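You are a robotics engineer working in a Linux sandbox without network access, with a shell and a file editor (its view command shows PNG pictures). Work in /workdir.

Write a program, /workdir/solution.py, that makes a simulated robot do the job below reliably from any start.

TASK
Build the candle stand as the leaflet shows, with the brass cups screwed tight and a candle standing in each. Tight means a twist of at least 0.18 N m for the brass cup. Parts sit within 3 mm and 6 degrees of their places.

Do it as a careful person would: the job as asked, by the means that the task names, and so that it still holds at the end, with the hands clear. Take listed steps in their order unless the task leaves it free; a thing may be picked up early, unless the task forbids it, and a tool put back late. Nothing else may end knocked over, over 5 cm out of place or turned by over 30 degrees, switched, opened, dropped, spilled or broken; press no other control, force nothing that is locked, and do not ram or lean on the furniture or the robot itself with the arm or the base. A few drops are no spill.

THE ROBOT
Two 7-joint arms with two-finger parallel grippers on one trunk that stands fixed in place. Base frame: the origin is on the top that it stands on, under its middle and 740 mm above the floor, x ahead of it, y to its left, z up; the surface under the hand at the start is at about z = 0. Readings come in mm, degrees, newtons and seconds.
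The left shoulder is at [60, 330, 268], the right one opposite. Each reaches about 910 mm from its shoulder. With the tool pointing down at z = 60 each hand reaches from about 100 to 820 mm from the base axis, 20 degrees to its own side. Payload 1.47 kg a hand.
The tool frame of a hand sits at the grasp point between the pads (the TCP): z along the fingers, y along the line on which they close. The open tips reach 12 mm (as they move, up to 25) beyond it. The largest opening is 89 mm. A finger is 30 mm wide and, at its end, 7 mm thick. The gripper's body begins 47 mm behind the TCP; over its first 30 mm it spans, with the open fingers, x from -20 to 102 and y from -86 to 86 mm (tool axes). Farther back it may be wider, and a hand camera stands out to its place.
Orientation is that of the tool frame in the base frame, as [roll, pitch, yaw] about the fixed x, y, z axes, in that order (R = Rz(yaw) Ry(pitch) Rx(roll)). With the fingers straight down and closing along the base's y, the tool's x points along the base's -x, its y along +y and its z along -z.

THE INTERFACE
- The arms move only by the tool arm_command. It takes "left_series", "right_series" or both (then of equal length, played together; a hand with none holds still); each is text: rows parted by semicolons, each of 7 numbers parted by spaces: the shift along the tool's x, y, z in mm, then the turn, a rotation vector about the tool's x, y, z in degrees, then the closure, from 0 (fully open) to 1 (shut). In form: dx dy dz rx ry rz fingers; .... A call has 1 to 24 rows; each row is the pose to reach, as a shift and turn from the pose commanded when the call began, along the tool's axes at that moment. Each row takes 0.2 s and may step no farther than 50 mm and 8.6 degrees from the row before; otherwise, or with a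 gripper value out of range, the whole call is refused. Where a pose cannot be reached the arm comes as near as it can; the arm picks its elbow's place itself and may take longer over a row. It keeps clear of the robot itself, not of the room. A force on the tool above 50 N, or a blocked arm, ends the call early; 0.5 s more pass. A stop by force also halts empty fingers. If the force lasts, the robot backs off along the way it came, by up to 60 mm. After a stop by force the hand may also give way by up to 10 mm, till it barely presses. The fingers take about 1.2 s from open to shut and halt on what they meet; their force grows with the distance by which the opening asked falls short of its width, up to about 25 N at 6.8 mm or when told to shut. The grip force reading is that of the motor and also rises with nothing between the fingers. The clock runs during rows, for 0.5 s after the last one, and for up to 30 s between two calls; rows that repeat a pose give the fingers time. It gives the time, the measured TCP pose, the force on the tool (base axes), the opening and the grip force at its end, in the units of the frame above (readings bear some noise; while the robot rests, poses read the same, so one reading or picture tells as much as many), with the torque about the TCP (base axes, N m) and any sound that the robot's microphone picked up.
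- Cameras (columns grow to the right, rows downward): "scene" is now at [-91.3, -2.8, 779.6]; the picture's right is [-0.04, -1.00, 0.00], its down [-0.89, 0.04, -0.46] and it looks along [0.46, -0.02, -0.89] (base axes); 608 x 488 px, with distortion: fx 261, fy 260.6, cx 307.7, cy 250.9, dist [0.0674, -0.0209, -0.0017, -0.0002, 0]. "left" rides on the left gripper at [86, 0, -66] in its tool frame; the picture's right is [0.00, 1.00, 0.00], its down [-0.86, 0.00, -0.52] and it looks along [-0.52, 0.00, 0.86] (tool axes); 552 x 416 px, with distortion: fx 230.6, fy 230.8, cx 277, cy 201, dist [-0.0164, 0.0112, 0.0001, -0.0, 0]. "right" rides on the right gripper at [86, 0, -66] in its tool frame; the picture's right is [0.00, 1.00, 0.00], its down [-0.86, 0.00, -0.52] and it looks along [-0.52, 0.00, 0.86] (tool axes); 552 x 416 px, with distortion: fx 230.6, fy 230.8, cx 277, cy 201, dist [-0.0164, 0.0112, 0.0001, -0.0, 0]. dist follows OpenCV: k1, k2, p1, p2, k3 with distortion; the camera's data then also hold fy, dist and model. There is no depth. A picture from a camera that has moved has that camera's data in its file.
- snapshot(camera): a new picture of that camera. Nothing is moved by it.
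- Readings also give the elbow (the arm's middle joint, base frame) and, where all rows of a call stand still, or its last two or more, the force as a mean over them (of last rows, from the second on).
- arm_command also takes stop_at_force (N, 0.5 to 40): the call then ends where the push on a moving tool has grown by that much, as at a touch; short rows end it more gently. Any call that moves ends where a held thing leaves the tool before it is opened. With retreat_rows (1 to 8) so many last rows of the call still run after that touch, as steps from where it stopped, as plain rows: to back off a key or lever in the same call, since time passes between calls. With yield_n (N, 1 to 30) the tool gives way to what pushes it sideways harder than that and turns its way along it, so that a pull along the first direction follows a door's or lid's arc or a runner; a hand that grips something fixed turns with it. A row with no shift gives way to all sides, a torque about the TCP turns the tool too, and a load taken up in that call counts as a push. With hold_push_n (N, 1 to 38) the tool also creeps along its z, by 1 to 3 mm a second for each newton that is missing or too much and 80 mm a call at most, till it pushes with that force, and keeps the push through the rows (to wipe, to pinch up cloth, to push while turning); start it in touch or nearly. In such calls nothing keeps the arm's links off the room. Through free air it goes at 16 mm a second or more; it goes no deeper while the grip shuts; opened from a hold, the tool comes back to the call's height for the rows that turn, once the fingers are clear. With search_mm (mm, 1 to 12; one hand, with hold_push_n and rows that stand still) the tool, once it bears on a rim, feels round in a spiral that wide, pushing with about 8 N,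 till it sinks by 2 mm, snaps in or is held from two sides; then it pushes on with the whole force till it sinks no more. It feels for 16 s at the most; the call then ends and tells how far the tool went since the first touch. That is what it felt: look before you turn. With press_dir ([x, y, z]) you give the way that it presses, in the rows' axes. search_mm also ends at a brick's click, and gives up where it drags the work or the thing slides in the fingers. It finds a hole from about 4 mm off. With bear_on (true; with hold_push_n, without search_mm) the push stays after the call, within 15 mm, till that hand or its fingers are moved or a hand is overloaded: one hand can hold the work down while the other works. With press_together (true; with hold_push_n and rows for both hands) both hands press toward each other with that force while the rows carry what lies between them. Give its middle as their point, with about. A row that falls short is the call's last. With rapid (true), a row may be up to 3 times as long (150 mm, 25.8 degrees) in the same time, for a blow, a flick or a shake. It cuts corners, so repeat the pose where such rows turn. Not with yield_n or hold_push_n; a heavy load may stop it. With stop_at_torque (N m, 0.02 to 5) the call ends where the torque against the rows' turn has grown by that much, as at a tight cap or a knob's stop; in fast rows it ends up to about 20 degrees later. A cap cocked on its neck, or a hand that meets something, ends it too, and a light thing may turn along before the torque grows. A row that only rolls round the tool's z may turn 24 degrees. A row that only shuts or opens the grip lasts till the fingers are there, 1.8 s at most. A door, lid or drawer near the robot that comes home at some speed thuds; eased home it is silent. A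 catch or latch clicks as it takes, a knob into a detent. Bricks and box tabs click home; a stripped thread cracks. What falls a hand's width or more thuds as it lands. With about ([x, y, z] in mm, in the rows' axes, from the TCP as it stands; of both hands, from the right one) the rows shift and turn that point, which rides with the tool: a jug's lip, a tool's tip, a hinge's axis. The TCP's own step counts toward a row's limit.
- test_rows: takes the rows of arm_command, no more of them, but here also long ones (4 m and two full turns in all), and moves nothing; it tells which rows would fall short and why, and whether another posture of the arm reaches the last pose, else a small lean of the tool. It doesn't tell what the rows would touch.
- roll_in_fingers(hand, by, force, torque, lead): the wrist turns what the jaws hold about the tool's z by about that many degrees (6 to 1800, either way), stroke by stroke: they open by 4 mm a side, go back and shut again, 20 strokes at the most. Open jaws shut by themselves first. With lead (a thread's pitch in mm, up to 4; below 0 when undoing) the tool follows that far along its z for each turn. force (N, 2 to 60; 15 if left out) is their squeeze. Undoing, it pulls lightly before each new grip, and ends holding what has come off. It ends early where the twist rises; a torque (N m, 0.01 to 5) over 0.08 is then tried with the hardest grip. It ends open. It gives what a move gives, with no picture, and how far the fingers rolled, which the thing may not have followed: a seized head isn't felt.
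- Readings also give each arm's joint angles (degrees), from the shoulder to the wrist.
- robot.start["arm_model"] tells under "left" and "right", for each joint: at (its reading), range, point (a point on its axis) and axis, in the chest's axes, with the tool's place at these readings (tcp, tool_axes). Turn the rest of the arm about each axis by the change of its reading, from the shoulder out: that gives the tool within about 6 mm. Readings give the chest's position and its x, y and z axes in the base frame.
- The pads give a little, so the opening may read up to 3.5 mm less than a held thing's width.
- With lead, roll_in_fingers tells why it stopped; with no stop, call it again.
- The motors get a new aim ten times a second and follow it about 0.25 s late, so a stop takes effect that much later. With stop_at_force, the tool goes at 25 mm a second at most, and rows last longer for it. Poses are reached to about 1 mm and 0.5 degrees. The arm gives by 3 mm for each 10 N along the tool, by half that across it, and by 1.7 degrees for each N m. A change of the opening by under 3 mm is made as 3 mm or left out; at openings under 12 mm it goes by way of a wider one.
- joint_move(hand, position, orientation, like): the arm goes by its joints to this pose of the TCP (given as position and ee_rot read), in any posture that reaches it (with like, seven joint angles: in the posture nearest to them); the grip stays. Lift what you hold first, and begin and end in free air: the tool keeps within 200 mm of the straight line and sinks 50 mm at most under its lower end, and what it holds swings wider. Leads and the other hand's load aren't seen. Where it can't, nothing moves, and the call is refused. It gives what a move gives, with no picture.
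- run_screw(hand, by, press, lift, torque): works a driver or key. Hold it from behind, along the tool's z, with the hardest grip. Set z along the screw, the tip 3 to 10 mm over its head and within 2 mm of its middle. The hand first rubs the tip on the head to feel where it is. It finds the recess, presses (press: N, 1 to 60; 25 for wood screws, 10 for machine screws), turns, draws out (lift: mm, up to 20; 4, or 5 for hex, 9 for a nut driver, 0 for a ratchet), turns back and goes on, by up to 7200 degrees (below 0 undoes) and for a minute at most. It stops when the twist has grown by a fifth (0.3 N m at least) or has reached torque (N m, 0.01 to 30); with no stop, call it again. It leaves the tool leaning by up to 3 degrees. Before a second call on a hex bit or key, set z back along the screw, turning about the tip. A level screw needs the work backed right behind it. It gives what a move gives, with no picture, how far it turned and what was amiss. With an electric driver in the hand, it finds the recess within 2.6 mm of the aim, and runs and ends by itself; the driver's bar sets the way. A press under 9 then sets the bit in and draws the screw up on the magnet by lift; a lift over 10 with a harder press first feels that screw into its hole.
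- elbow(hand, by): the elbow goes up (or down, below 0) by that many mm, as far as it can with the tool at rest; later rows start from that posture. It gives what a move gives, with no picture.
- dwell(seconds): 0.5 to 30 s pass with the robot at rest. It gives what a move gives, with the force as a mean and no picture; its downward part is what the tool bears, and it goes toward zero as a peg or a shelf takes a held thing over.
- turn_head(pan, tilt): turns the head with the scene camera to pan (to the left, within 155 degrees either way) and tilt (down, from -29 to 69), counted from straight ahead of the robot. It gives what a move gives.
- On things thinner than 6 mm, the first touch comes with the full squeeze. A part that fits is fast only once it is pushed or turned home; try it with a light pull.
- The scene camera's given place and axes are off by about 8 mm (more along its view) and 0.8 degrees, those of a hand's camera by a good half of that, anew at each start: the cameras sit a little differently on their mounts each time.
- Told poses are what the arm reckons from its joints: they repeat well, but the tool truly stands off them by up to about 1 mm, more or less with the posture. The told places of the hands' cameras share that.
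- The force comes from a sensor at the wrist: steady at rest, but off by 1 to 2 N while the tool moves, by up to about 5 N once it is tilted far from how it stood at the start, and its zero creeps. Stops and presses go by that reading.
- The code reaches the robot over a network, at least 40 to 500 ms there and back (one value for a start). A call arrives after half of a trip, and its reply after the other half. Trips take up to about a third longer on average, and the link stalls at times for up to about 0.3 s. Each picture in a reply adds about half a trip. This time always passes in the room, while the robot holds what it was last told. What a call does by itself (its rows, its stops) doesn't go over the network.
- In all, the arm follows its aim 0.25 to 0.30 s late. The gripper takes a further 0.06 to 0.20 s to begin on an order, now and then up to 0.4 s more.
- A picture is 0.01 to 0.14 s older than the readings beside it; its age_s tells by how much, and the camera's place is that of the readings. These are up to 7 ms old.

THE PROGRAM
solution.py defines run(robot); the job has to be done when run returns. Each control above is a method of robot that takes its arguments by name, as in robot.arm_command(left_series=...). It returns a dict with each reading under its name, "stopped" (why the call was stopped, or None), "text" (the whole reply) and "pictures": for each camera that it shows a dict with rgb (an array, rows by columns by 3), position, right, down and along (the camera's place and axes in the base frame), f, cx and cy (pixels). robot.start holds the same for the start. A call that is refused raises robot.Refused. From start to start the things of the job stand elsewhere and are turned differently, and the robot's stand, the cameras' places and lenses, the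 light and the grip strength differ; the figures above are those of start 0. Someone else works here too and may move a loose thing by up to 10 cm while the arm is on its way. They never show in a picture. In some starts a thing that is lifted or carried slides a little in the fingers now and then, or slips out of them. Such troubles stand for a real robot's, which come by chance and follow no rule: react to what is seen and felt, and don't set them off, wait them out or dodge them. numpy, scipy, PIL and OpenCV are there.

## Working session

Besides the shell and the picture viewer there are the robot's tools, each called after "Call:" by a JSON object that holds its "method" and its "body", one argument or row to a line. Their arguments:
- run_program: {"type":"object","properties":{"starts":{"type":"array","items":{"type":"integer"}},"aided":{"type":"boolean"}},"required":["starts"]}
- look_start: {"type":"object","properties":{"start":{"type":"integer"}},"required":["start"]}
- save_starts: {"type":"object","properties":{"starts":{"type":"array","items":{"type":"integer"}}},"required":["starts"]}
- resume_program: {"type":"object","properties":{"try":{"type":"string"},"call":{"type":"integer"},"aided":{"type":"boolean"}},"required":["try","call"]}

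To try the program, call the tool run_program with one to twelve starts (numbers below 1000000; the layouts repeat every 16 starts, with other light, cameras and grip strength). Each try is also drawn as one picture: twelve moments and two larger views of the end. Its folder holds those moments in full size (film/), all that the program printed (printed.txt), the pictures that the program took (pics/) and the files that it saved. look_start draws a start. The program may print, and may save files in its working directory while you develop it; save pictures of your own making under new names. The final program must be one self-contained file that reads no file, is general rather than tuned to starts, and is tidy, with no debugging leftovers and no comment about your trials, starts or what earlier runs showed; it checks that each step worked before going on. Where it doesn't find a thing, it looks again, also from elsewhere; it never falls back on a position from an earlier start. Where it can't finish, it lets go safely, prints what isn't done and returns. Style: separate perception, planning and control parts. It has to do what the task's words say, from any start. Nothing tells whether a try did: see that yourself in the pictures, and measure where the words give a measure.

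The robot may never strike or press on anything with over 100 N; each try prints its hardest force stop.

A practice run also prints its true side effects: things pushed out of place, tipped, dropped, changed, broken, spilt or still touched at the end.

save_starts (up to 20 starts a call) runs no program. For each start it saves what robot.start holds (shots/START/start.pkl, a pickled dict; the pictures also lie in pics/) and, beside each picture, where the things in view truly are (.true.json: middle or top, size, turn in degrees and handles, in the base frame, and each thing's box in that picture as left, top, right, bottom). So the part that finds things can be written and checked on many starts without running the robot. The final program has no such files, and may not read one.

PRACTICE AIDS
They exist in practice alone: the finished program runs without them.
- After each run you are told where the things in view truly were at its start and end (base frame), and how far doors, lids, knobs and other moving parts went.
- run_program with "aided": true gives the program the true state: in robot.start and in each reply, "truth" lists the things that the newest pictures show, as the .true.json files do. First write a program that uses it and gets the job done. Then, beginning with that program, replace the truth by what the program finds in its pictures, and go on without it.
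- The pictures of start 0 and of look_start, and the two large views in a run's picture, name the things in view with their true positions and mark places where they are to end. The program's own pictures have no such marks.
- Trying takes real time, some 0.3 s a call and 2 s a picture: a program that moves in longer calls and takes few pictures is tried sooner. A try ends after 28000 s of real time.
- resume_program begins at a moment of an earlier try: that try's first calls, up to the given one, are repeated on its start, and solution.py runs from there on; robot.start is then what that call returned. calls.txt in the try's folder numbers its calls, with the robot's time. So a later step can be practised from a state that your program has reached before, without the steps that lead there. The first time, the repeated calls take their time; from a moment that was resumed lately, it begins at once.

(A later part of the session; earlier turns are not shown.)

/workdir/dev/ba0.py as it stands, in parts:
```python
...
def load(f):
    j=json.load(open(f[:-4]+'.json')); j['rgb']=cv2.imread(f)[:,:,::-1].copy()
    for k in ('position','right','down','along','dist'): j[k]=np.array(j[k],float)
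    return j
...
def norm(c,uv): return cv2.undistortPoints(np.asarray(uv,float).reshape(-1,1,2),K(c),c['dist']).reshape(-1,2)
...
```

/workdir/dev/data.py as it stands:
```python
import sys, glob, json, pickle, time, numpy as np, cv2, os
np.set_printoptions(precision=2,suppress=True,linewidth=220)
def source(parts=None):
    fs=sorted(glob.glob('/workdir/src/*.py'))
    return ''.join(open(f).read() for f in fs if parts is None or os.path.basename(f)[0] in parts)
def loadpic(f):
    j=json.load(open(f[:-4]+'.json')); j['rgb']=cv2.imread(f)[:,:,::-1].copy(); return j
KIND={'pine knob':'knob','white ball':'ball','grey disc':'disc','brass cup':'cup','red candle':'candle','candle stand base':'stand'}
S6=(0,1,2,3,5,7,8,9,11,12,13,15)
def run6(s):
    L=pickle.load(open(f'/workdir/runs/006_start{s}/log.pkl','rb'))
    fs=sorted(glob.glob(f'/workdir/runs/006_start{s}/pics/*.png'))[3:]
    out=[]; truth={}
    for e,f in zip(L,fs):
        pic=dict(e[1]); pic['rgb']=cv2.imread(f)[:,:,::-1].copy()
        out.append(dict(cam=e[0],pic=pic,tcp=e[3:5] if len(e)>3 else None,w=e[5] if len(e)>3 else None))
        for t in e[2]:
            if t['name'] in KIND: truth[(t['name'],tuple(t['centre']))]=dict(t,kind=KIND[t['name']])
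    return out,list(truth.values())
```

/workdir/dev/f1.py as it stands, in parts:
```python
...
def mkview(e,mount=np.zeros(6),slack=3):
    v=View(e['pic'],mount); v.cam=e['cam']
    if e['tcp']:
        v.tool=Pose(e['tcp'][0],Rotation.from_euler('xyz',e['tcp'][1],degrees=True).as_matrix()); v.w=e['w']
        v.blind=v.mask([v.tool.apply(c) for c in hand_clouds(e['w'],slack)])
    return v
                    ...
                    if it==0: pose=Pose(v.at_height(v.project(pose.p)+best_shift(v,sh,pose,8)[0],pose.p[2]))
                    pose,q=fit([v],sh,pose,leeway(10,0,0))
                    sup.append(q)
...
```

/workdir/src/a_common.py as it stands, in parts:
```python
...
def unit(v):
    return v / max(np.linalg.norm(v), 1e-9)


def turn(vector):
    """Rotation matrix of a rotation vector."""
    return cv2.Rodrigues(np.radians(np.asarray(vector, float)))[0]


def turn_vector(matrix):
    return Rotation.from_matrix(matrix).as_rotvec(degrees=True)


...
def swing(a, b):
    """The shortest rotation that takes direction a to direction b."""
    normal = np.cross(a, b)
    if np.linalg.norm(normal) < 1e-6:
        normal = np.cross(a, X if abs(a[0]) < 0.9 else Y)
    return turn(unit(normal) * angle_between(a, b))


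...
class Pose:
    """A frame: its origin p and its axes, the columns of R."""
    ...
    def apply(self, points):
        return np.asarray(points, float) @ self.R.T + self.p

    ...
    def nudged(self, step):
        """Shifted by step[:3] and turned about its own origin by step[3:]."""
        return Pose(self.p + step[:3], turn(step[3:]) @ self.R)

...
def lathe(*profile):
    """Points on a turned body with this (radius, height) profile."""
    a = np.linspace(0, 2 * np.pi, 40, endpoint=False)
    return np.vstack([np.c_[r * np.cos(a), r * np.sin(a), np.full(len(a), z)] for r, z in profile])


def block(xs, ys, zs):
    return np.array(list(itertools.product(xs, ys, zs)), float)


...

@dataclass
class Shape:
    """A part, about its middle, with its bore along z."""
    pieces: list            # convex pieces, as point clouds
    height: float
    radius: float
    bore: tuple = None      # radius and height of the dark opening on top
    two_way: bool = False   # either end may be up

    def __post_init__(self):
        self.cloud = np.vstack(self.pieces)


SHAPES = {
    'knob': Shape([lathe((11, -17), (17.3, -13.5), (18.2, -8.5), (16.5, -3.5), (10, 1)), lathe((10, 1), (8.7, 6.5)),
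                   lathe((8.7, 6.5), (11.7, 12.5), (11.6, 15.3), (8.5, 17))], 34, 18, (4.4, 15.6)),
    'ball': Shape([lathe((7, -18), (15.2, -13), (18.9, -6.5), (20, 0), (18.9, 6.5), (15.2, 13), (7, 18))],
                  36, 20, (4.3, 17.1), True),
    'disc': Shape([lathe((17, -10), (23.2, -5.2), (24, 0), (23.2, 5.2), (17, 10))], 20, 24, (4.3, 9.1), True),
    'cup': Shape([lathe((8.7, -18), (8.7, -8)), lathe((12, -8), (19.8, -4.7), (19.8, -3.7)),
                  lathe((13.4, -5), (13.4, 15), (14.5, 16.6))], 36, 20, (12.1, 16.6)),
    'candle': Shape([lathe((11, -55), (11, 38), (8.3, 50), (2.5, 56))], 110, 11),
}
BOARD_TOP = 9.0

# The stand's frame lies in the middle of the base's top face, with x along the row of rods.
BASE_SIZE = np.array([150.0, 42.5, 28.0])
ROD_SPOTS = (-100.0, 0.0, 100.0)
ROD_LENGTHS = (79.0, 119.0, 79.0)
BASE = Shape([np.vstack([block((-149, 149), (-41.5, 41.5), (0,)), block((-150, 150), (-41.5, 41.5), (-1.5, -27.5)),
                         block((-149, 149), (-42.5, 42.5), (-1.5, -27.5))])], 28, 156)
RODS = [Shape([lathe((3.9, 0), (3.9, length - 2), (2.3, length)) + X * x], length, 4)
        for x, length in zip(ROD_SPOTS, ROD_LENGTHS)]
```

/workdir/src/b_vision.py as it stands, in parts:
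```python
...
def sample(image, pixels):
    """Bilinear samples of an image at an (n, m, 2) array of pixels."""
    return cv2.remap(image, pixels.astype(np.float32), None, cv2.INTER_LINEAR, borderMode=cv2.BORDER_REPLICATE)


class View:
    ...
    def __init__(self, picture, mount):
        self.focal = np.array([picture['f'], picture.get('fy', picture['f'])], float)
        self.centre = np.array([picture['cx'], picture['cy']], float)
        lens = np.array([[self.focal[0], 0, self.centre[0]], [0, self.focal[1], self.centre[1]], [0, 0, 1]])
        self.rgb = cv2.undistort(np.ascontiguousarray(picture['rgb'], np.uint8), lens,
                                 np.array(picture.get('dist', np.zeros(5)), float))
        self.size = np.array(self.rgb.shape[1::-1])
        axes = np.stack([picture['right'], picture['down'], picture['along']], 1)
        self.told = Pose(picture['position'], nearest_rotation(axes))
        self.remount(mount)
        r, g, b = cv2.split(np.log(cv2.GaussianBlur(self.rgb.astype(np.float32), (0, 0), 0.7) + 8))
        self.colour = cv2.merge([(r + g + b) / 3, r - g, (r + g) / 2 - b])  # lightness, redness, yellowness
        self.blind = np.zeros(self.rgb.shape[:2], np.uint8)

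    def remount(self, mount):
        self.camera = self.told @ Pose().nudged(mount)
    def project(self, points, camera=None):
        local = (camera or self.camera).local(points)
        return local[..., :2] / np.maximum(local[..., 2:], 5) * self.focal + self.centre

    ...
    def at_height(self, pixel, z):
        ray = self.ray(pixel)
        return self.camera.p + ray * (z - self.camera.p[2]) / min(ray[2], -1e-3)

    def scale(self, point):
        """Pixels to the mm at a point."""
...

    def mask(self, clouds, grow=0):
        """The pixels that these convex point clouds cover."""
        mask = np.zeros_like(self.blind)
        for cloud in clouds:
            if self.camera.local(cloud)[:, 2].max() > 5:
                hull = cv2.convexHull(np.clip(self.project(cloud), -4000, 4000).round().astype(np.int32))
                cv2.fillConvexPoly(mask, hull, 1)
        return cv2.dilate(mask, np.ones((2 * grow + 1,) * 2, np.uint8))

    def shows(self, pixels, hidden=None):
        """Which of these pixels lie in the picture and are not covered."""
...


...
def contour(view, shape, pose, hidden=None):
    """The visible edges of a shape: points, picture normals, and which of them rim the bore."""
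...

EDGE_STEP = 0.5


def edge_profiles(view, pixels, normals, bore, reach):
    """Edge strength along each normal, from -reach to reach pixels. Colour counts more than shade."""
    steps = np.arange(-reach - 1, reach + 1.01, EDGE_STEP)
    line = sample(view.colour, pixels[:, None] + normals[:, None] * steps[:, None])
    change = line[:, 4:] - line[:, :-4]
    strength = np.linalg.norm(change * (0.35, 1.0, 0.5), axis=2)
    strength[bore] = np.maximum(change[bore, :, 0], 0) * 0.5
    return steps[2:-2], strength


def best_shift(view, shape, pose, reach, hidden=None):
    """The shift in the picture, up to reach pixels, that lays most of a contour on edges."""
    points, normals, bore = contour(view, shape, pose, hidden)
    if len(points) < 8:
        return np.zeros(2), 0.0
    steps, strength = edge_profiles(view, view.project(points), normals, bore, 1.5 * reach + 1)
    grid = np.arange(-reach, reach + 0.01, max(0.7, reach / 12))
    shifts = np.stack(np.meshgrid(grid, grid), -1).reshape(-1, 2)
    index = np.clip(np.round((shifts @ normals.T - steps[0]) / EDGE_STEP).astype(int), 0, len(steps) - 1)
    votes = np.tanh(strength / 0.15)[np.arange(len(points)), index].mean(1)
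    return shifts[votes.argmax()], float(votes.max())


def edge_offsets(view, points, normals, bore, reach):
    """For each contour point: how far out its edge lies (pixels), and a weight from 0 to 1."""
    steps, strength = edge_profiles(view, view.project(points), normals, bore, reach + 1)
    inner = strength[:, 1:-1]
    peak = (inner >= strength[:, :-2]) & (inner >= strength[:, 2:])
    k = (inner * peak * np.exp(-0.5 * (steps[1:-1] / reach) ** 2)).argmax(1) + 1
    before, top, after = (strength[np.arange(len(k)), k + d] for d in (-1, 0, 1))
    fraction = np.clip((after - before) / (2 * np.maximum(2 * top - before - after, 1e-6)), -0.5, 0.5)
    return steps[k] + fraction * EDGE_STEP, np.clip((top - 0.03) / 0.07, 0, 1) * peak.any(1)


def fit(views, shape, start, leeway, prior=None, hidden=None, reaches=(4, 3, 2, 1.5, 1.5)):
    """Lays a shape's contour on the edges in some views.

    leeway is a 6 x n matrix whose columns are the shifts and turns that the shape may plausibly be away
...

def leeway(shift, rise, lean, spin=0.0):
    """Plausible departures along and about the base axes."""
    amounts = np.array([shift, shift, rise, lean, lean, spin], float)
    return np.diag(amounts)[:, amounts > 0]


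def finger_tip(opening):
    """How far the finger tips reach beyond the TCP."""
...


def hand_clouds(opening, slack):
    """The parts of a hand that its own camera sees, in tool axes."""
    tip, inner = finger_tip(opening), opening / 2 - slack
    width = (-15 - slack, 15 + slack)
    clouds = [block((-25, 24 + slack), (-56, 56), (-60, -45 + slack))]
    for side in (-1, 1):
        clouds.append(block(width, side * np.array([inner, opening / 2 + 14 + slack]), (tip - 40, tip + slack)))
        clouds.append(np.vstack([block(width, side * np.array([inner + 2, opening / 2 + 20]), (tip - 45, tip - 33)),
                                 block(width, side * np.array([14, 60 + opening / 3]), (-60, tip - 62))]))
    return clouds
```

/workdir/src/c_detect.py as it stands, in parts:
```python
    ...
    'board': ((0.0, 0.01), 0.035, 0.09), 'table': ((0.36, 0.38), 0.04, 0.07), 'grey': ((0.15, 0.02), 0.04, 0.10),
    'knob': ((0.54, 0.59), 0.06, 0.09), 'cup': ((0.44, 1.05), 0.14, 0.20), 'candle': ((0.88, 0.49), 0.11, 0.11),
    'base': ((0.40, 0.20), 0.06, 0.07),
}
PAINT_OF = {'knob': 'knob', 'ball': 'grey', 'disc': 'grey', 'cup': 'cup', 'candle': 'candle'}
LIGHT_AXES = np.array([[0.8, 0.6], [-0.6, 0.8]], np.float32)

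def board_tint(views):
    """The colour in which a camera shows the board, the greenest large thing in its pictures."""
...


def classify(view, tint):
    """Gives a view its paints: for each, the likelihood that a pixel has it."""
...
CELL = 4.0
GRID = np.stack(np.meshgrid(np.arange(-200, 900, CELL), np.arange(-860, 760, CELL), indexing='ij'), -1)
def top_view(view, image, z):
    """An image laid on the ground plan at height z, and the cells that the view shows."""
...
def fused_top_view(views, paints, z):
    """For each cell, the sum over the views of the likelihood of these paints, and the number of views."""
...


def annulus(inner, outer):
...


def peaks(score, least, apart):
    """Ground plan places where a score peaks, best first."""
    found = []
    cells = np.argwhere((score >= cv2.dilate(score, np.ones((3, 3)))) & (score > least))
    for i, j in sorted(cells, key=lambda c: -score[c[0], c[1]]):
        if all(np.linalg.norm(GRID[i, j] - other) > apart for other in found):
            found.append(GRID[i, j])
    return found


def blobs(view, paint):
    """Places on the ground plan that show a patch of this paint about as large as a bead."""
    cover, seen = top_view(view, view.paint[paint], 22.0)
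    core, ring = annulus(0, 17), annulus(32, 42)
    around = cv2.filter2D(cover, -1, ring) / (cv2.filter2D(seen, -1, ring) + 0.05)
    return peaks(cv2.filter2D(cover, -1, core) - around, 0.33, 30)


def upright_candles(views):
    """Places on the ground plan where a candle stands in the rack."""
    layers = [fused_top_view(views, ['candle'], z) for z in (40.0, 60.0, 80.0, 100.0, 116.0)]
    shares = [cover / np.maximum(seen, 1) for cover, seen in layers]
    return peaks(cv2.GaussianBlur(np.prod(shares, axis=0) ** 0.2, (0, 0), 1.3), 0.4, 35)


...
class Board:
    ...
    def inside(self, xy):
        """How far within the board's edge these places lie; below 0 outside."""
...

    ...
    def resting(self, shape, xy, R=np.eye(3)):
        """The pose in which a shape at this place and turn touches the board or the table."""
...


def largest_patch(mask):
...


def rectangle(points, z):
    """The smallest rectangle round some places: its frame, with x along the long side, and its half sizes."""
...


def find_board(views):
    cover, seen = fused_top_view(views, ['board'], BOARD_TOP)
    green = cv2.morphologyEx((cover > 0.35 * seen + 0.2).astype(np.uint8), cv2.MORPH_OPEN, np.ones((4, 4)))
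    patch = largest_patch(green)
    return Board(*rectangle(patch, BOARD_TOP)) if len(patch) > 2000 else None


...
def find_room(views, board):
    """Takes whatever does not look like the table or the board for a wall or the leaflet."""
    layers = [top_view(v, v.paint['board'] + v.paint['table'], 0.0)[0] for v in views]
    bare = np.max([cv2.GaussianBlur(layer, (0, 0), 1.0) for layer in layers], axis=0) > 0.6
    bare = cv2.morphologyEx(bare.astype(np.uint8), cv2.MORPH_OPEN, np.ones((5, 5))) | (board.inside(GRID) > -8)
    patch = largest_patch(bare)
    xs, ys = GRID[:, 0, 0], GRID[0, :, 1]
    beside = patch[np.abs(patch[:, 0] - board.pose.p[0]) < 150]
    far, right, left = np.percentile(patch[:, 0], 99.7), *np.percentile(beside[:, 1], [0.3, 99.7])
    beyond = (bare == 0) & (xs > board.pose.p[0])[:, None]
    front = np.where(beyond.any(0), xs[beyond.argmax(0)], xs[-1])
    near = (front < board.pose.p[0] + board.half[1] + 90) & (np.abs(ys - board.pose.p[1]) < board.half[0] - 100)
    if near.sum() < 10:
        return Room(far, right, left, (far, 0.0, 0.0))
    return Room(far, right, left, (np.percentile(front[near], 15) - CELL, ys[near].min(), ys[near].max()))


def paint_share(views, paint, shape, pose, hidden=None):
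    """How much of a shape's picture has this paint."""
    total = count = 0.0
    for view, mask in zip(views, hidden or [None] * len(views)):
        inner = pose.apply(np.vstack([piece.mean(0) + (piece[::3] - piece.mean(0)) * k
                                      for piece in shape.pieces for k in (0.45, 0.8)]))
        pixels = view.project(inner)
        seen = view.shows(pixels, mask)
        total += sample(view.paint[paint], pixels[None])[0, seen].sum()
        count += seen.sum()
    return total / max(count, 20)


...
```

View /workdir/dev/v.png

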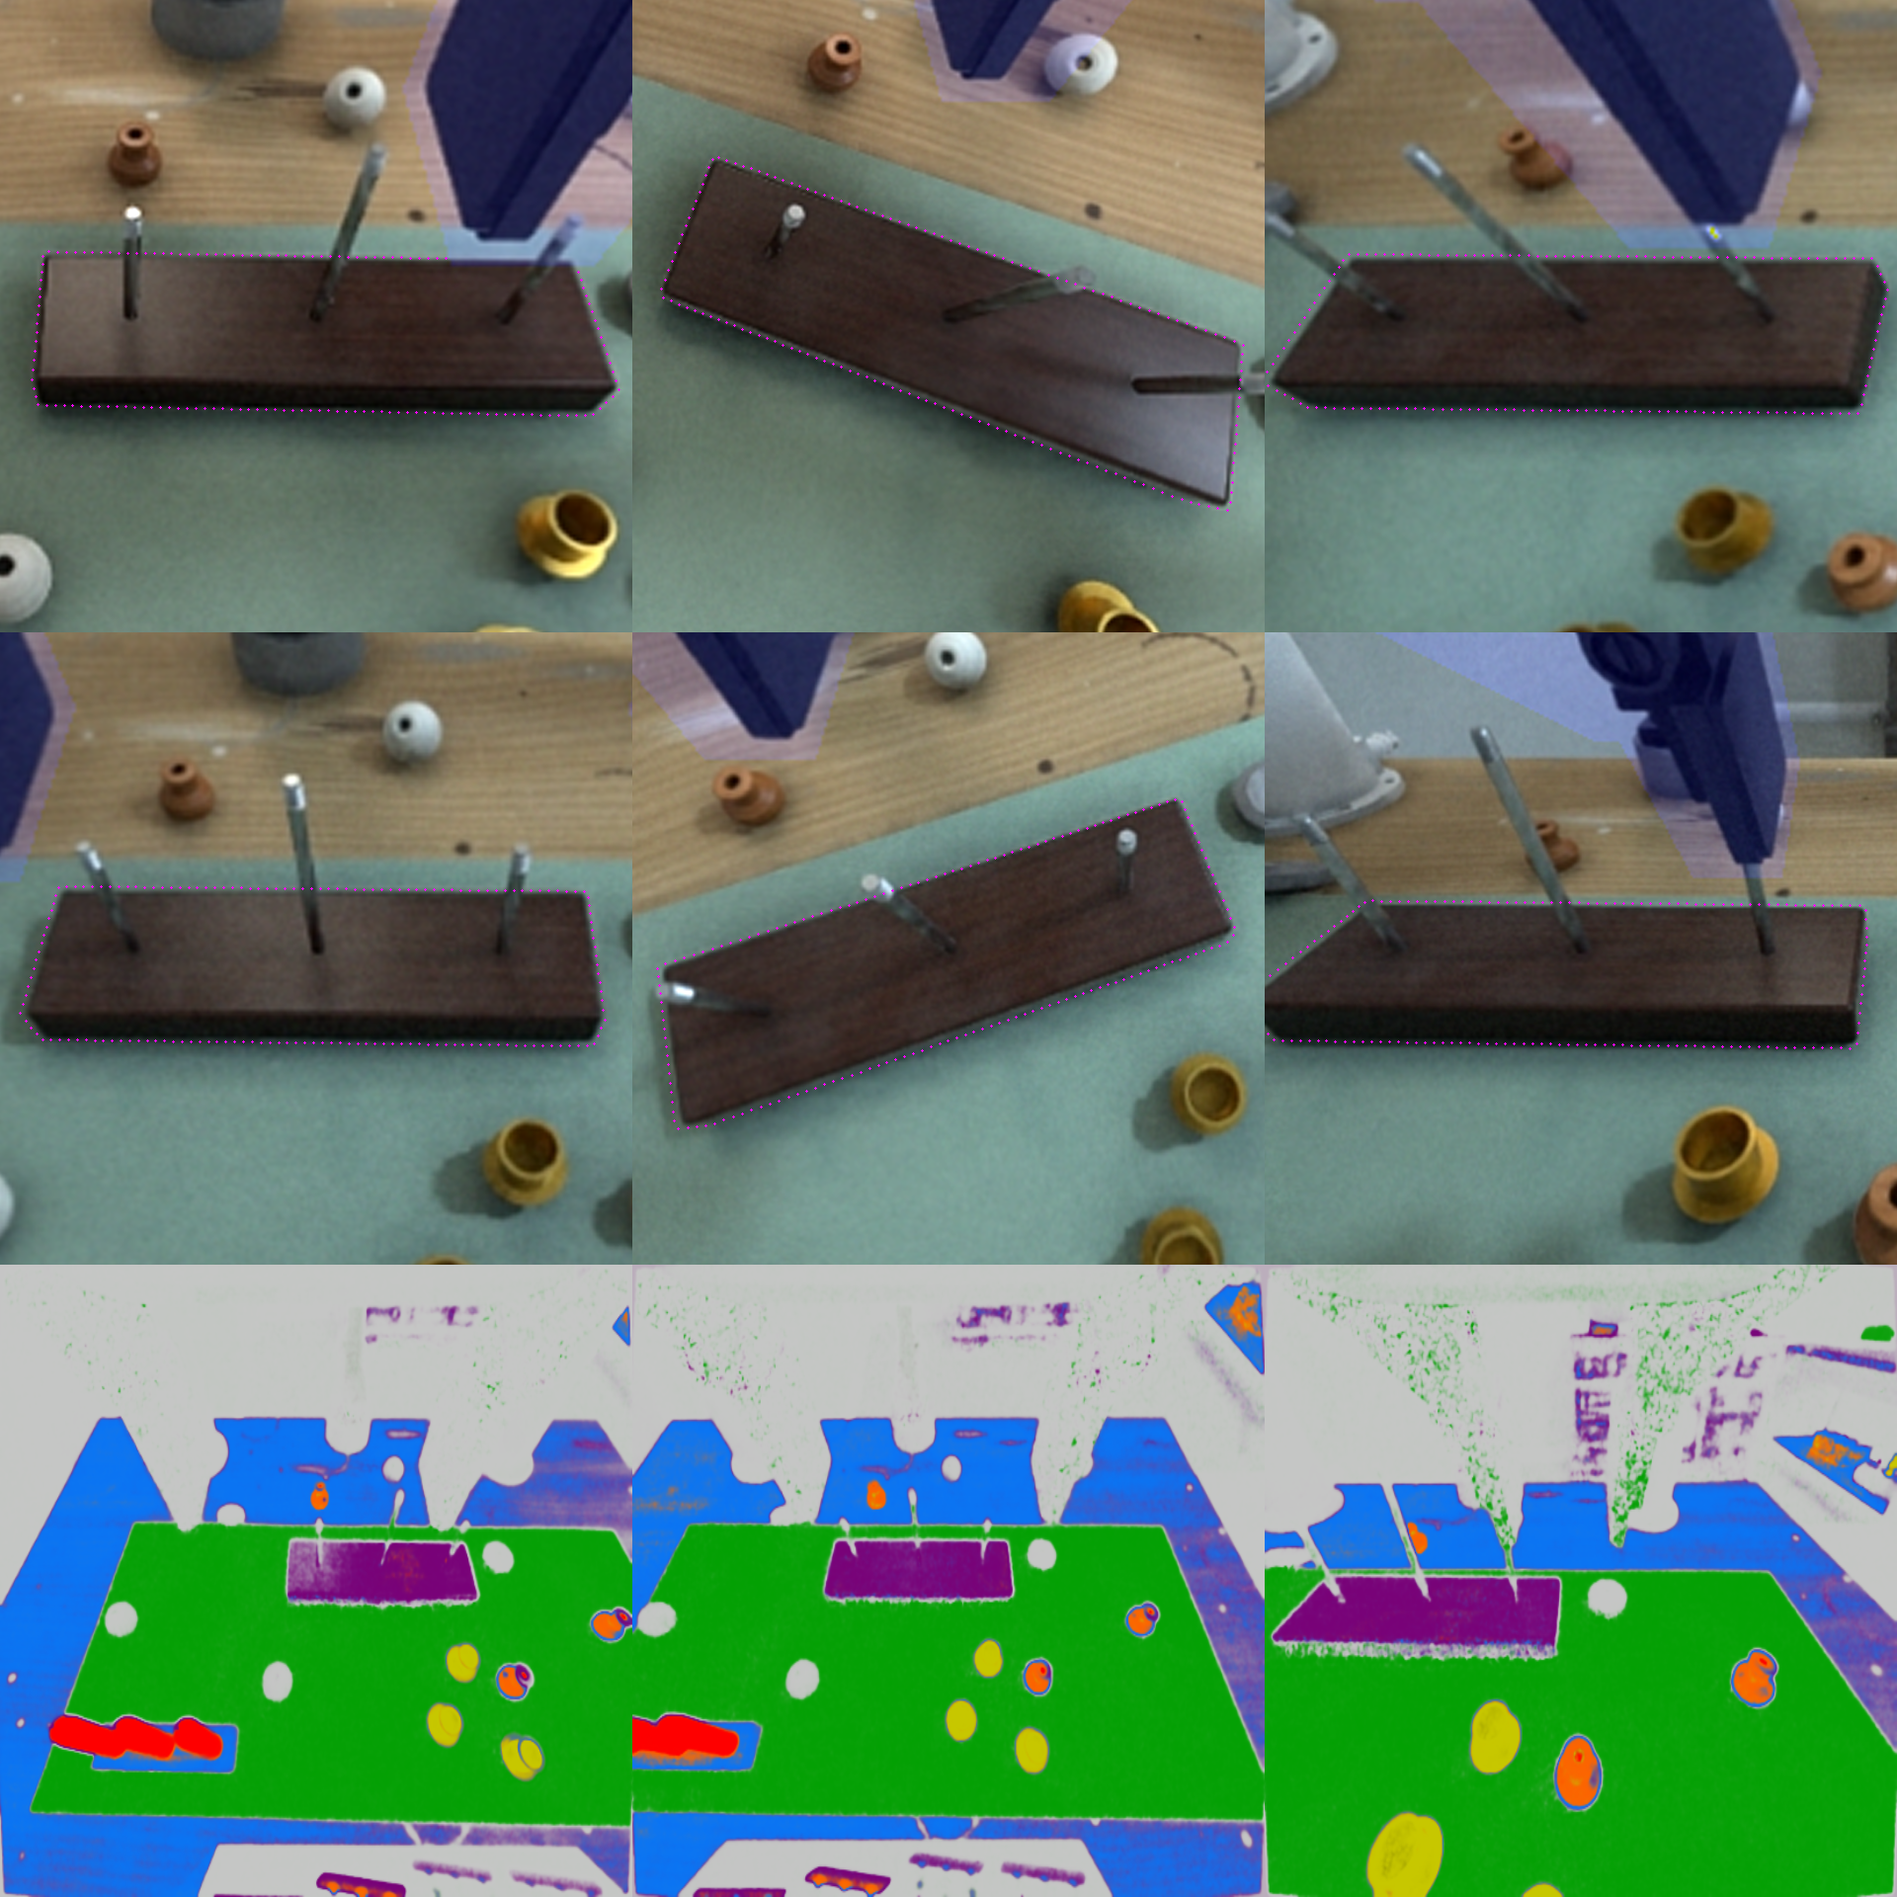

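```bash
cd /workdir; python3 - <<'E'
s=open('src/a_common.py').read()
a=s.index("@dataclass\nclass Shape"); 
s=s[:a]+'''@dataclass
class Shape:
    """A body made of convex pieces; a part lies about its middle, with its bore along z."""
    paint: str
    pieces: list            # point clouds
    height: float = 0.0
    radius: float = 0.0
    bore: tuple = None      # radius and height of the dark opening on top
    two_way: bool = False   # either end may be up

    def __post_init__(self):
        self.cloud = np.vstack(self.pieces)

    def moved(self, by):
        return Shape(self.paint, [piece + by for piece in self.pieces])


SHAPES = {
    'knob': Shape('pine', [lathe((11, -17), (17.3, -13.5), (18.2, -8.5), (16.5, -3.5), (10, 1)),
                           lathe((10, 1), (8.7, 6.5)), lathe((8.7, 6.5), (11.7, 12.5), (11.6, 15.3), (8.5, 17))],
                  34, 18, (4.4, 15.6)),
    'ball': Shape('grey', [lathe((7, -18), (15.2, -13), (18.9, -6.5), (20, 0), (18.9, 6.5), (15.2, 13), (7, 18))],
                  36, 20, (4.4, 17.1), True),
    'disc': Shape('grey', [lathe((17, -10), (23.2, -5.2), (24, 0), (23.2, 5.2), (17, 10))], 20, 24, (4.4, 9.1), True),
    'cup': Shape('brass', [lathe((8.7, -18), (8.7, -8)), lathe((12, -8), (19.8, -4.7), (19.8, -3.7)),
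                           lathe((13.4, -5), (13.4, 15), (14.5, 16.6))], 36, 20, (12.1, 16.6)),
    'candle': Shape('red', [lathe((11, -55), (11, 38), (8.3, 50), (2.5, 56))], 110, 11),
}
BOARD_TOP = 9.0

# The stand's frame lies in the middle of the base's top face, with x along the row of rods.
BASE_LENGTH, BASE_WIDTH, BASE_HEIGHT = 300.0, 85.0, 28.0
ROD_SPOTS = (-100.0, 0.0, 100.0)
ROD_LENGTHS = (79.0, 119.0, 79.0)
BASE = Shape('dark', [np.vstack([block((-147.5, 147.5), (-40, 40), (0, -28)),
                                 block((-150, 150), (-40, 40), (-2.5, -25.5)),
                                 block((-147.5, 147.5), (-42.5, 42.5), (-2.5, -25.5))])])
'''
open('src/a_common.py','w').write(s)

s=open('src/b_vision.py').read()
s=s.replace('''        r, g, b = cv2.split(np.log(cv2.GaussianBlur(self.rgb.astype(np.float32), (0, 0), 0.7) + 8))
''','''        self.smooth = cv2.GaussianBlur(self.rgb.astype(np.float32), (0, 0), 0.7) + 8
        self.level = cv2.GaussianBlur(self.smooth, (0, 0), 3.0)
        r, g, b = cv2.split(np.log(self.smooth))
''').replace('''        self.blind = np.zeros(self.rgb.shape[:2], np.uint8)
''','''        self.blind = np.zeros(self.rgb.shape[:2], np.uint8)
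        self.paint = {}
''').replace('''        """The pixels that these convex point clouds cover."""
        mask = np.zeros_like(self.blind)
''','''        """The pixels that these convex point clouds cover, with those that are blind anyway."""
        mask = np.zeros_like(self.blind)
''').replace("return cv2.dilate(mask, np.ones((2 * grow + 1,) * 2, np.uint8))","return self.blind | cv2.dilate(mask, np.ones((2 * grow + 1,) * 2, np.uint8))").replace("if self.camera.local(cloud)[:, 2].max() > 5:","if self.camera.local(cloud)[:, 2].mean() > 5:")
a=s.index("EDGE_STEP = 0.5"); b=s.index("def leeway(")
s=s[:a]+'''EDGE_STEP = 0.5
# A step in colour counts for more than a step in shade, which shadows make too.
EDGE_MIX = np.array([[0.12, 0.12, 0.12], [1, -1, 0], [0.25, 0.25, -0.5]], np.float32).T


def edge_profiles(view, paint, points, normals, bore, reach):
    """Edge strength along each normal, from -reach to reach pixels; higher where the paint ends outward."""
    steps = np.arange(-reach, reach + 0.01, EDGE_STEP)
    line = view.project(points)[:, None] + normals[:, None] * steps[:, None]
    out = normals[:, None]
    change = (sample(view.smooth, line + out) - sample(view.smooth, line - out)) / sample(view.level, line) @ EDGE_MIX
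    strength = np.linalg.norm(change, axis=2)
    liking = np.ones_like(strength)
    if paint in view.paint:
        ending = sample(view.paint[paint], line - 2 * out) - sample(view.paint[paint], line + 2 * out)
        liking = np.clip(0.4 + ending, 0.15, 1.0)
    strength[bore], liking[bore] = np.maximum(change[bore, :, 0], 0) * 1.5, 1.0
    return steps, strength, liking


def best_shift(view, shape, pose, reach, hidden=None):
    """The shift in the picture, up to reach pixels, that lays most of a contour on edges, and that share."""
    points, normals, bore = contour(view, shape, pose, hidden)
    if len(points) < 8:
        return np.zeros(2), 0.0
    steps, strength, liking = edge_profiles(view, shape.paint, points, normals, bore, 1.5 * reach + 1)
    grid = np.arange(-reach, reach + 0.01, max(0.7, reach / 12))
    shifts = np.stack(np.meshgrid(grid, grid), -1).reshape(-1, 2)
    index = np.clip(np.round((shifts @ normals.T - steps[0]) / EDGE_STEP).astype(int), 0, len(steps) - 1)
    votes = (np.tanh(strength / 0.12) * liking)[np.arange(len(points)), index].mean(1)
    return shifts[votes.argmax()], float(votes.max())


def edge_offsets(view, paint, points, normals, bore, reach):
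    """For each contour point: how far out its edge lies (pixels), and a weight from 0 to 1."""
    steps, strength, liking = edge_profiles(view, paint, points, normals, bore, reach + 1)
    inner = strength[:, 1:-1]
    peak = (inner >= strength[:, :-2]) & (inner >= strength[:, 2:])
    merit = np.sqrt(strength) * liking * np.exp(-0.5 * (steps / reach) ** 2)
    k = (merit[:, 1:-1] * peak).argmax(1) + 1
    each = np.arange(len(k))
    before, top, after = strength[each, k - 1], strength[each, k], strength[each, k + 1]
    fraction = np.clip((after - before) / (2 * np.maximum(2 * top - before - after, 1e-6)), -0.5, 0.5)
    weight = np.clip((top * liking[each, k] - 0.02) / 0.06, 0, 1) * peak.any(1)
    return steps[k] + fraction * EDGE_STEP, weight


def fit(targets, start, freedom, prior=None, reaches=(4, 3, 2, 1.5, 1.5)):
    """Lays the contours of a rigid body on the edges in some views.

    Each target is a view, a shape in the body's frame and the mask of what hides it, or None. The columns
    of freedom (6 x n) are the shifts and turns by which the body may plausibly differ from the prior pose.
    Returns the pose and the share of the contours that lies on edges.
    """
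    pose, prior, support = start, prior or start, 0.0
    for reach in reaches:
        rows, misses, weights = [], [], []
        for view, shape, hidden in targets:
            points, normals, bore = contour(view, shape, pose, hidden)
            if len(points) < 6:
                continue
            miss, weight = edge_offsets(view, shape.paint, points, normals, bore, reach)
            local = view.camera.local(points)
            gain = normals * view.focal / local[:, 2:]
            push = np.c_[gain, -(gain * local[:, :2]).sum(1) / local[:, 2]] @ view.camera.R.T
            rows.append(np.c_[push, np.radians(np.cross(points - pose.p, push))] @ freedom)
            misses.append(miss)
            weights.append(weight)
        if not rows:
            return pose, 0.0
        rows, misses, weights = np.vstack(rows), np.concatenate(misses), np.concatenate(weights)
        away = np.linalg.lstsq(freedom, np.r_[pose.p - prior.p, turn_vector(pose.R @ prior.R.T)], rcond=None)[0]
        step = np.zeros(len(away))
        for _ in range(4):
            w = weights / (1 + ((misses - rows @ step) / (0.35 * reach)) ** 2)
            step = np.linalg.solve(rows.T * w @ rows + np.eye(len(step)), rows.T * w @ misses - away)
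        pose = pose.nudged(freedom @ step)
        support = float(np.mean(weights / (1 + ((misses - rows @ step) / 1.1) ** 4)))
    return pose, support


'''+s[b:]
a=s.index("def hand_clouds")
s=s[:a]+'''def hand_clouds(opening, slack):
    """The parts of a hand that its own camera sees, in tool axes, each grown by slack."""
    tip, inner = finger_tip(opening), opening / 2 - slack
    wide, narrow = (-15 - slack, 15 + slack), (-12 - slack, 12 + slack)
    clouds = [block((-25, 24 + slack), (-56, 56), (-60, -45 + slack))]
    for side in (-1, 1):
        clouds.append(block(wide, side * np.array([inner, opening / 2 + 12 + slack]), (tip - 37, tip + slack)))
        clouds.append(np.vstack([block(narrow, side * np.array([inner + 2, opening / 2 + 17]), (tip - 45, tip - 33)),
                                 block(narrow, side * np.array([14, 58 + opening / 3]), (-60, tip - 66))]))
    return clouds


ARM_FEET = {'left': np.array([60.0, 330.0, 0.0]), 'right': np.array([60.0, -330.0, 0.0])}
ROBOT_CLOUDS = [lathe((53, 0), (53, 45)), block((-135, 72), (-28, 28), (45, 106)),
                np.vstack([block((-45, 22), (-20, 20), (100,)), block((-100, -35), (-20, 20), (330,))])]
for foot in ARM_FEET.values():
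    ROBOT_CLOUDS += [lathe((66, 0), (66, 14)) + foot, lathe((52, 0), (56, 300)) + foot,
                     block((-95, 0), (-25, 25), (5, 45)) + foot]
'''
open('src/b_vision.py','w').write(s)

s=open('src/c_detect.py').read()
s=s.replace("'knob': ((0.54","'pine': ((0.54").replace("'cup': ((0.44","'brass': ((0.44").replace("'candle': ((0.88","'red': ((0.88").replace("'base': ((0.40","'dark': ((0.40")
s=s.replace("PAINT_OF = {'knob': 'knob', 'ball': 'grey', 'disc': 'grey', 'cup': 'cup', 'candle': 'candle'}\n","")
s=s.replace("np.ones((4, 4))","np.ones((3, 3))").replace("['candle'], z)","['red'], z)")
a=s.index("def blobs("); b=s.index("def upright_candles")
s=s[:a]+'''def blob_score(view, paint):
    """For each cell of the ground plan, how much it shows a patch of this paint about as large as a bead."""
    cover, seen = top_view(view, view.paint[paint], 22.0)
    core, ring = annulus(0, 17), annulus(32, 42)
    around = cv2.filter2D(cover, -1, ring) / (cv2.filter2D(seen, -1, ring) + 0.05)
    return cv2.filter2D(cover, -1, core) - around


'''+s[b:]
s=s.replace('''    """Ground plan places where a score peaks, best first."""''','''    """The cells of the ground plan where a score peaks, best first."""''').replace('''GRID[i, j] - other) > apart for other in found):
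            found.append(GRID[i, j])''','''GRID[i, j] - GRID[other]) > apart for other in found):
            found.append((i, j))''').replace("    return peaks(cv2.GaussianBlur(np.prod(shares, axis=0) ** 0.2, (0, 0), 1.3), 0.4, 35)","    score = cv2.GaussianBlur(np.prod(shares, axis=0) ** 0.2, (0, 0), 1.3)\n    return [GRID[cell] for cell in peaks(score, 0.4, 35)]")
s=s.replace('''    near = (front < board.pose.p[0] + board.half[1] + 90) & (np.abs(ys - board.pose.p[1]) < board.half[0] - 100)
''','''    deep = np.array([bare[(xs > x) & (xs < x + 110), j].mean() < 0.1 for j, x in enumerate(front - CELL)])
    near = deep & (front < far - 120) & (ys > right + 60) & (ys < left - 60)
''')
a=s.index("def paint_share(")
s=s[:a]+'''def paint_share(targets, pose):
    """How much of a shape's picture has its paint."""
    total = count = 0.0
    for view, shape, hidden in targets:
        inner = pose.apply(np.vstack([piece.mean(0) + (piece[::3] - piece.mean(0)) * k
                                      for piece in shape.pieces for k in (0.45, 0.8)]))
        pixels = view.project(inner)
        seen = view.shows(pixels, hidden)
        total += sample(view.paint[shape.paint], pixels[None])[0, seen].sum()
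        count += seen.sum()
    return total / max(count, 20)


def bore_direction(view, centre, hidden=None):
    """The direction from a ball's middle to the dark spot on it, and how dark that spot is."""
    radius, height = SHAPES['ball'].bore
    size = radius * view.scale(centre)
    light = view.colour[..., 0]
    dark = cv2.GaussianBlur(light, (0, 0), 1.3 * size) - cv2.GaussianBlur(light, (0, 0), 0.45 * size)
    u, v = np.mgrid[-1:1:51j, -1:1:51j].reshape(2, -1)
    ways = np.c_[u, v, np.sqrt(np.abs(1 - u * u - v * v))][u * u + v * v < 0.8]
    ways = ways @ swing(Z, unit(view.camera.p - centre)).T
    pixels = view.project(centre + height * ways)
    depth = sample(dark, pixels[None])[0] * view.shows(pixels, hidden)
    return ways[depth.argmax()], float(depth.max())


@dataclass(eq=False)
class Sighting:
    kind: str
    pose: Pose
    quality: float


def appraise(views, kind, start, freedom, prior=None, hiding=()):
    """Fits a part, which these clouds may hide in part, and rates the fit by its edges and its paint."""
    shape = SHAPES[kind]
    targets = [(view, shape, view.mask(hiding, 1) if len(hiding) else None) for view in views]
    pose, support = fit(targets, start, freedom, prior)
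    axis = -pose.axis if shape.two_way and pose.axis[2] < 0 else pose.axis
    return Sighting(kind, Pose(pose.p, swing(Z, axis)), support * min(1.0, paint_share(targets, pose) / 0.6))


def centred(view, shape, pose, reach):
    """A pose moved over the ground, by up to about reach mm, to where the contour fits best; and how well."""
    shift, votes = best_shift(view, shape, pose, max(3.0, reach * view.scale(pose.p)))
    return Pose(view.at_height(view.project(pose.p) + shift, pose.p[2]), pose.R), votes


def leaning_axes(kind):
    """Directions in which a part's axis may come to rest."""
    leans = {'knob': (35, 70, 100, 180), 'cup': (55, 85, 110, 180), 'disc': (24,), 'candle': (90,)}[kind]
    return [turn(Z * heading) @ turn(Y * lean) @ Z for lean in leans
            for heading in (range(0, 360, 15 if kind == 'candle' else 30) if lean < 180 else (0,))]


def examine_upright(views, kind, xy, board):
    """The best fit of a part that stands upright at about xy, on the board or on the table."""
    shape, edge = SHAPES[kind], board.inside(xy)
    grounds = [z for z, possible in ((BOARD_TOP, edge > -20), (0.0, edge < 20)) if possible]
    starts = [centred(views[0], shape, Pose([*xy[:2], z + shape.height / 2]), 14)[0] for z in grounds]
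    return max((appraise(views, kind, start, leeway(10, 0.5, 0)) for start in starts), key=lambda s: s.quality)


def examine(views, kind, xy, board):
    """The pose of a loose part of this kind at about xy: upright if that explains the views, else leaning."""
    shape, view = SHAPES[kind], views[0]
    upright = examine_upright(views, kind, xy, board)
    if kind == 'ball':
        centre = upright.pose.p
        axis, depth = max((bore_direction(v, centre) for v in views), key=lambda spot: spot[1])
        if depth < 0.12:
            axis = unit(np.cross(centre - view.camera.p, Z))
        starts = [Pose(centre, swing(Z, axis))]
    elif upright.quality > 0.8:
        starts = [upright.pose]
    else:
        tries = [centred(view, shape, board.resting(shape, xy, swing(Z, axis)), 14) for axis in leaning_axes(kind)]
        starts = [pose for pose, _ in sorted(tries, key=lambda t: -t[1])[:3]] + [upright.pose]
    leaning = max((appraise(views, kind, s, leeway(10, 2.0, 15), board.resting(shape, s.p, s.R)) for s in starts),
                  key=lambda s: s.quality)
    if leaning.pose.tilt > 9 and leaning.quality > upright.quality + (-0.02 if kind == 'ball' else 0.05):
        return leaning
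    return upright


def find_parts(views, board, wanted, kinds, look=examine):
    """The loose parts of these kinds that the views show at the places that wanted(xy) accepts."""
    found = []
    for paint in sorted({SHAPES[kind].paint for kind in kinds}):
        scores = np.array([blob_score(view, paint) for view in views])
        for cell in peaks(np.sort(scores, axis=0)[-2:].mean(0), 0.3, 30):
            if not wanted(GRID[cell]):
                continue
            merit = scores[(slice(None),) + cell]
            order = np.argsort([-m * np.sqrt(v.scale([*GRID[cell], 22])) for m, v in zip(merit, views)])
            clear = [views[k] for k in order[:3] if merit[k] > 0.5 * merit[order[0]]]
            best = max((look(clear, kind, GRID[cell], board) for kind in SHAPES if SHAPES[kind].paint == paint),
                       key=lambda s: s.quality)
            if best.quality > 0.45 and best.kind in kinds:
                found.append(best)
    distinct = []
    for s in sorted(found, key=lambda s: -s.quality):
        if all(np.linalg.norm(s.pose.p - other.pose.p) > 25 for other in distinct):
            distinct.append(s)
    return distinct


def rod_shape(rod, foot=6.0):
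    length = ROD_LENGTHS[rod]
    return Shape('steel', [lathe((3.9, foot), (3.9, length - 2), (2.3, length)) + X * ROD_SPOTS[rod]])


def find_base(views):
    """The frame of the bare stand, from the dark patch that its base makes, and how well it fits."""
    height = BOARD_TOP + BASE_HEIGHT
    cover, seen = fused_top_view(views, ['dark'], height)
    dark = cv2.morphologyEx((cover > 0.45 * seen + 0.1).astype(np.uint8), cv2.MORPH_OPEN, np.ones((3, 3)))
    patch = largest_patch(cv2.morphologyEx(dark, cv2.MORPH_CLOSE, np.ones((9, 9))))
    if len(patch) < 500:
        return None, 0.0
    base = [(view, BASE, None) for view in views]
    rods = [(view, rod_shape(rod), None) for view in views for rod in range(3)]
    pose, _ = fit(base, rectangle(patch, height)[0], leeway(20, 2, 0.5, 8), reaches=(12, 9, 6, 4))
    pose, _ = fit(base + rods, pose, leeway(20, 5, 5, 8), reaches=(6, 5, 4, 3, 3, 2))
    return fit(base + rods, pose, leeway(20, 5, 5, 8), reaches=(2, 1.5, 1.5))
'''
open('src/c_detect.py','w').write(s)
s=open('dev/f1.py').read()
s=s.replace("v.blind=v.mask([v.tool.apply(c) for c in hand_clouds(e['w'],slack)])","v.blind=v.mask([v.tool.apply(c) for c in hand_clouds(e['w'],slack)]+ROBOT_CLOUDS)").replace("fit([v],sh,pose,leeway(10,0,0))","fit([(v,sh,None)],pose,leeway(10,0,0))")
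open('dev/f1.py','w').write(s)
E
python3 dev/f1.py | tail -4
cat > dev/f5.py <<'E'
import sys; sys.path.insert(0,'/workdir/dev')
from f1 import *
HE=pickle.load(open('dev/he.pkl','rb'))
for s in map(int,sys.argv[1:]) if sys.argv[1:] else S6:
    E,T=run6(s); V=[]; t0=time.time()
    for h in ('right','left'):
        W=[mkview(e,HE[s,h],2) for e in E if e['cam']==h]; tint=board_tint(W)
        for v in W: classify(v,tint)
        V+=W
    B=find_board(V); room=find_room(V,B); base,q=find_base(V); st=[t for t in T if t['kind']=='stand'][0]
    print(s,'board',B.pose.p[:2],B.half,np.round([room.far,room.right,room.left]),np.array(room.leaflet),'base',base.apply([0,0,45.5])-st['centre'],'tilt %.1f/%d yaw %.1f/%.0f q %.2f'%(base.tilt,st['tilt'],np.degrees(np.arctan2(base.R[1,0],base.R[0,0]))%180,st['yaw']%180,q),len(upright_candles(V)))
    ok=lambda xy: room.right<xy[1]<room.left and -120<xy[0]<room.far and not (xy[0]>room.leaflet[0] and room.leaflet[1]<xy[1]<room.leaflet[2])
    F=find_parts(V,B,ok,('knob','ball','disc','cup')); out=[]
    for t in T:
        if t['kind'] in('stand','candle'): continue
        m=[f for f in F if f.kind==t['kind'] and np.linalg.norm(f.pose.p-t['centre'])<12]
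        if not m: out.append(f"MISSED {t['kind']}{t['centre']}"); continue
        f=m[0]; F.remove(f); e=np.linalg.norm(f.pose.p-t['centre'])
        if e>2.2 or t['tilt'] or f.pose.tilt or f.quality<0.8: out.append(f"{t['kind']} T{t['tilt']}/{f.pose.tilt:.0f} e{e:.1f} q{f.quality:.2f}")
    print('    ',' | '.join(out),' FALSE',*[f'{f.kind}{f.pose.p.round().astype(int)}T{f.pose.tilt:.0f}q{f.quality:.2f}' for f in F],'%.1fs'%(time.time()-t0))
E
python3 dev/f5.py
```

```text
13 right [ 2.47  4.56  0.34 -0.   -0.02 -0.14] sd [0.32 0.42 0.32 0.06 0.05 0.05] 48 / 48 sup 0.96 res 0.09 err [ 0.06 -0.19  0.08] [0.36 0.6  0.16] 1.1s
13 left [-0.68  7.14  1.25 -0.2   0.1  -0.  ] sd [0.5  0.5  0.44 0.07 0.07 0.06] 37 / 37 sup 0.97 res 0.09 err [ 0.51  0.95 -0.  ] [0.43 0.38 0.1 ] 0.8s
15 right [ 7.43 -3.72 -2.64 -0.35  0.47  0.11] sd [0.36 0.44 0.39 0.07 0.05 0.06] 46 / 46 sup 0.89 res 0.12 err [0.95 0.94 0.07] [0.28 0.33 0.14] 1.0s
15 left [ 4.46 -0.73 -3.46 -0.46  0.43  0.47] sd [0.4  0.45 0.35 0.06 0.05 0.05] 47 / 47 sup 0.91 res 0.09 err [0.7  0.16 0.02] [0.31 0.39 0.1 ] 0.8s
0 board [391.28  31.52] [449.64 175.45] [ 784. -592.  588.] [ 580. -528.  496.] base [-0.73  0.42 -1.89] tilt 0.3/0 yaw 89.5/89 q 0.76 3
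     disc T24/23 e0.9 q0.91 | ball T38/37 e0.5 q0.95  FALSE disc[ 213 -205   25]T24q0.55 4.7s
1 board [336. -26.] [447.33 177.33] [ 732. -640.  540.] [ 528. -232.  472.] base [ 0.5  -0.04  0.18] tilt 5.8/5 yaw 72.9/73 q 0.78 3
     disc T0/0 e0.2 q0.80  FALSE disc[269 414  24]T24q0.48 disc[199 155  25]T38q0.46 3.8s
2 board [388. -74.] [447.33 173.33] [ 788. -692.  496.] [ 580. -628.  140.] base [ 0.56  1.17 -1.  ] tilt 0.4/0 yaw 90.0/90 q 0.76 3
     disc T20/20 e0.8 q0.87  FALSE 4.3s
3 board [388. -24.] [449.33 173.33] [ 784. -642.  528.] [ 580. -580.  188.] base [-0.11  0.04 -1.86] tilt 0.1/0 yaw 172.6/173 q 0.75 3
     disc T29/31 e1.3 q0.92 | disc T25/26 e0.6 q0.84  FALSE disc[  20 -643   16]T30q0.47 4.2s
5 board [388. -24.] [449.33 173.33] [ 784. -640.  536.] [ 580. -232.  192.] base [ 0.29  0.59 -1.69] tilt 0.1/0 yaw 111.7/112 q 0.75 3
     disc T0/0 e0.8 q0.78 | disc T0/0 e0.8 q0.74 | knob T39/43 e1.5 q0.80  FALSE disc[271  21  24]T50q0.54 4.6s
7 board [338.  74.] [447.33 175.33] [ 736. -536.  636.] [ 520. -112.  572.] base [ 1.01 -0.04 -1.64] tilt 0.3/0 yaw 90.0/90 q 0.72 3
       FALSE ball[153 293  26]T55q0.57 disc[-93 563  16]T27q0.49 4.8s
8 board [338. -74.] [447.33 175.33] [ 736. -692.  492.] [ 532. -284.  136.] base [-0.39 -0.61 -1.78] tilt 0.5/0 yaw 89.8/90 q 0.72 3
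     disc T20/21 e1.1 q0.90 | disc T0/0 e1.3 q0.78  FALSE disc[ -94 -281   16]T34q0.57 disc[ -92 -649   16]T26q0.53 disc[-94 253  16]T30q0.52 disc[269  66  25]T31q0.47 4.5s
9 board [335.75 -44.39] [449.8  175.83] [ 736. -640.  540.] [ 532. -236.  476.] base [-0.77 -0.3  -1.34] tilt 0.1/0 yaw 109.7/110 q 0.85 3
     disc T0/0 e0.9 q0.68 | ball T80/78 e1.5 q0.97 | disc T0/0 e0.6 q0.71  FALSE disc[ -97 -256   16]T32q0.48 4.1s
11 board [390. -26.] [447.33 175.33] [ 788. -644.  536.] [ 580. -580.  188.] base [ 0.13 -0.36 -2.21] tilt 0.2/0 yaw 78.6/79 q 0.69 3
     ball T100/81 e2.1 q0.94  FALSE 4.4s
12 board [391.71  32.11] [450.13 175.52] [ 784. -592.  576.] [ 580. -524.  512.] base [-0.16 -0.12 -1.52] tilt 0.4/0 yaw 69.9/70 q 0.74 3
     disc T0/0 e0.9 q0.77 | disc T0/0 e1.4 q0.79 | ball T0/0 e0.8 q0.76  FALSE disc[ -44 -524   16]T27q0.47 4.6s
13 board [389.95 -24.72] [449.81 174.47] [ 788. -640.  532.] [ 580. -564.  192.] base [-0.63 -0.1  -1.92] tilt 0.2/0 yaw 66.1/66 q 0.77 3
     disc T0/0 e0.4 q0.79 | disc T0/0 e3.1 q0.82  FALSE 4.2s
15 board [388. -24.] [449.33 173.33] [ 788. -640.  532.] [ 580. -232.  192.] base [ 0.97  0.39 -2.17] tilt 0.2/0 yaw 90.0/90 q 0.72 3
       FALSE 4.9s
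```

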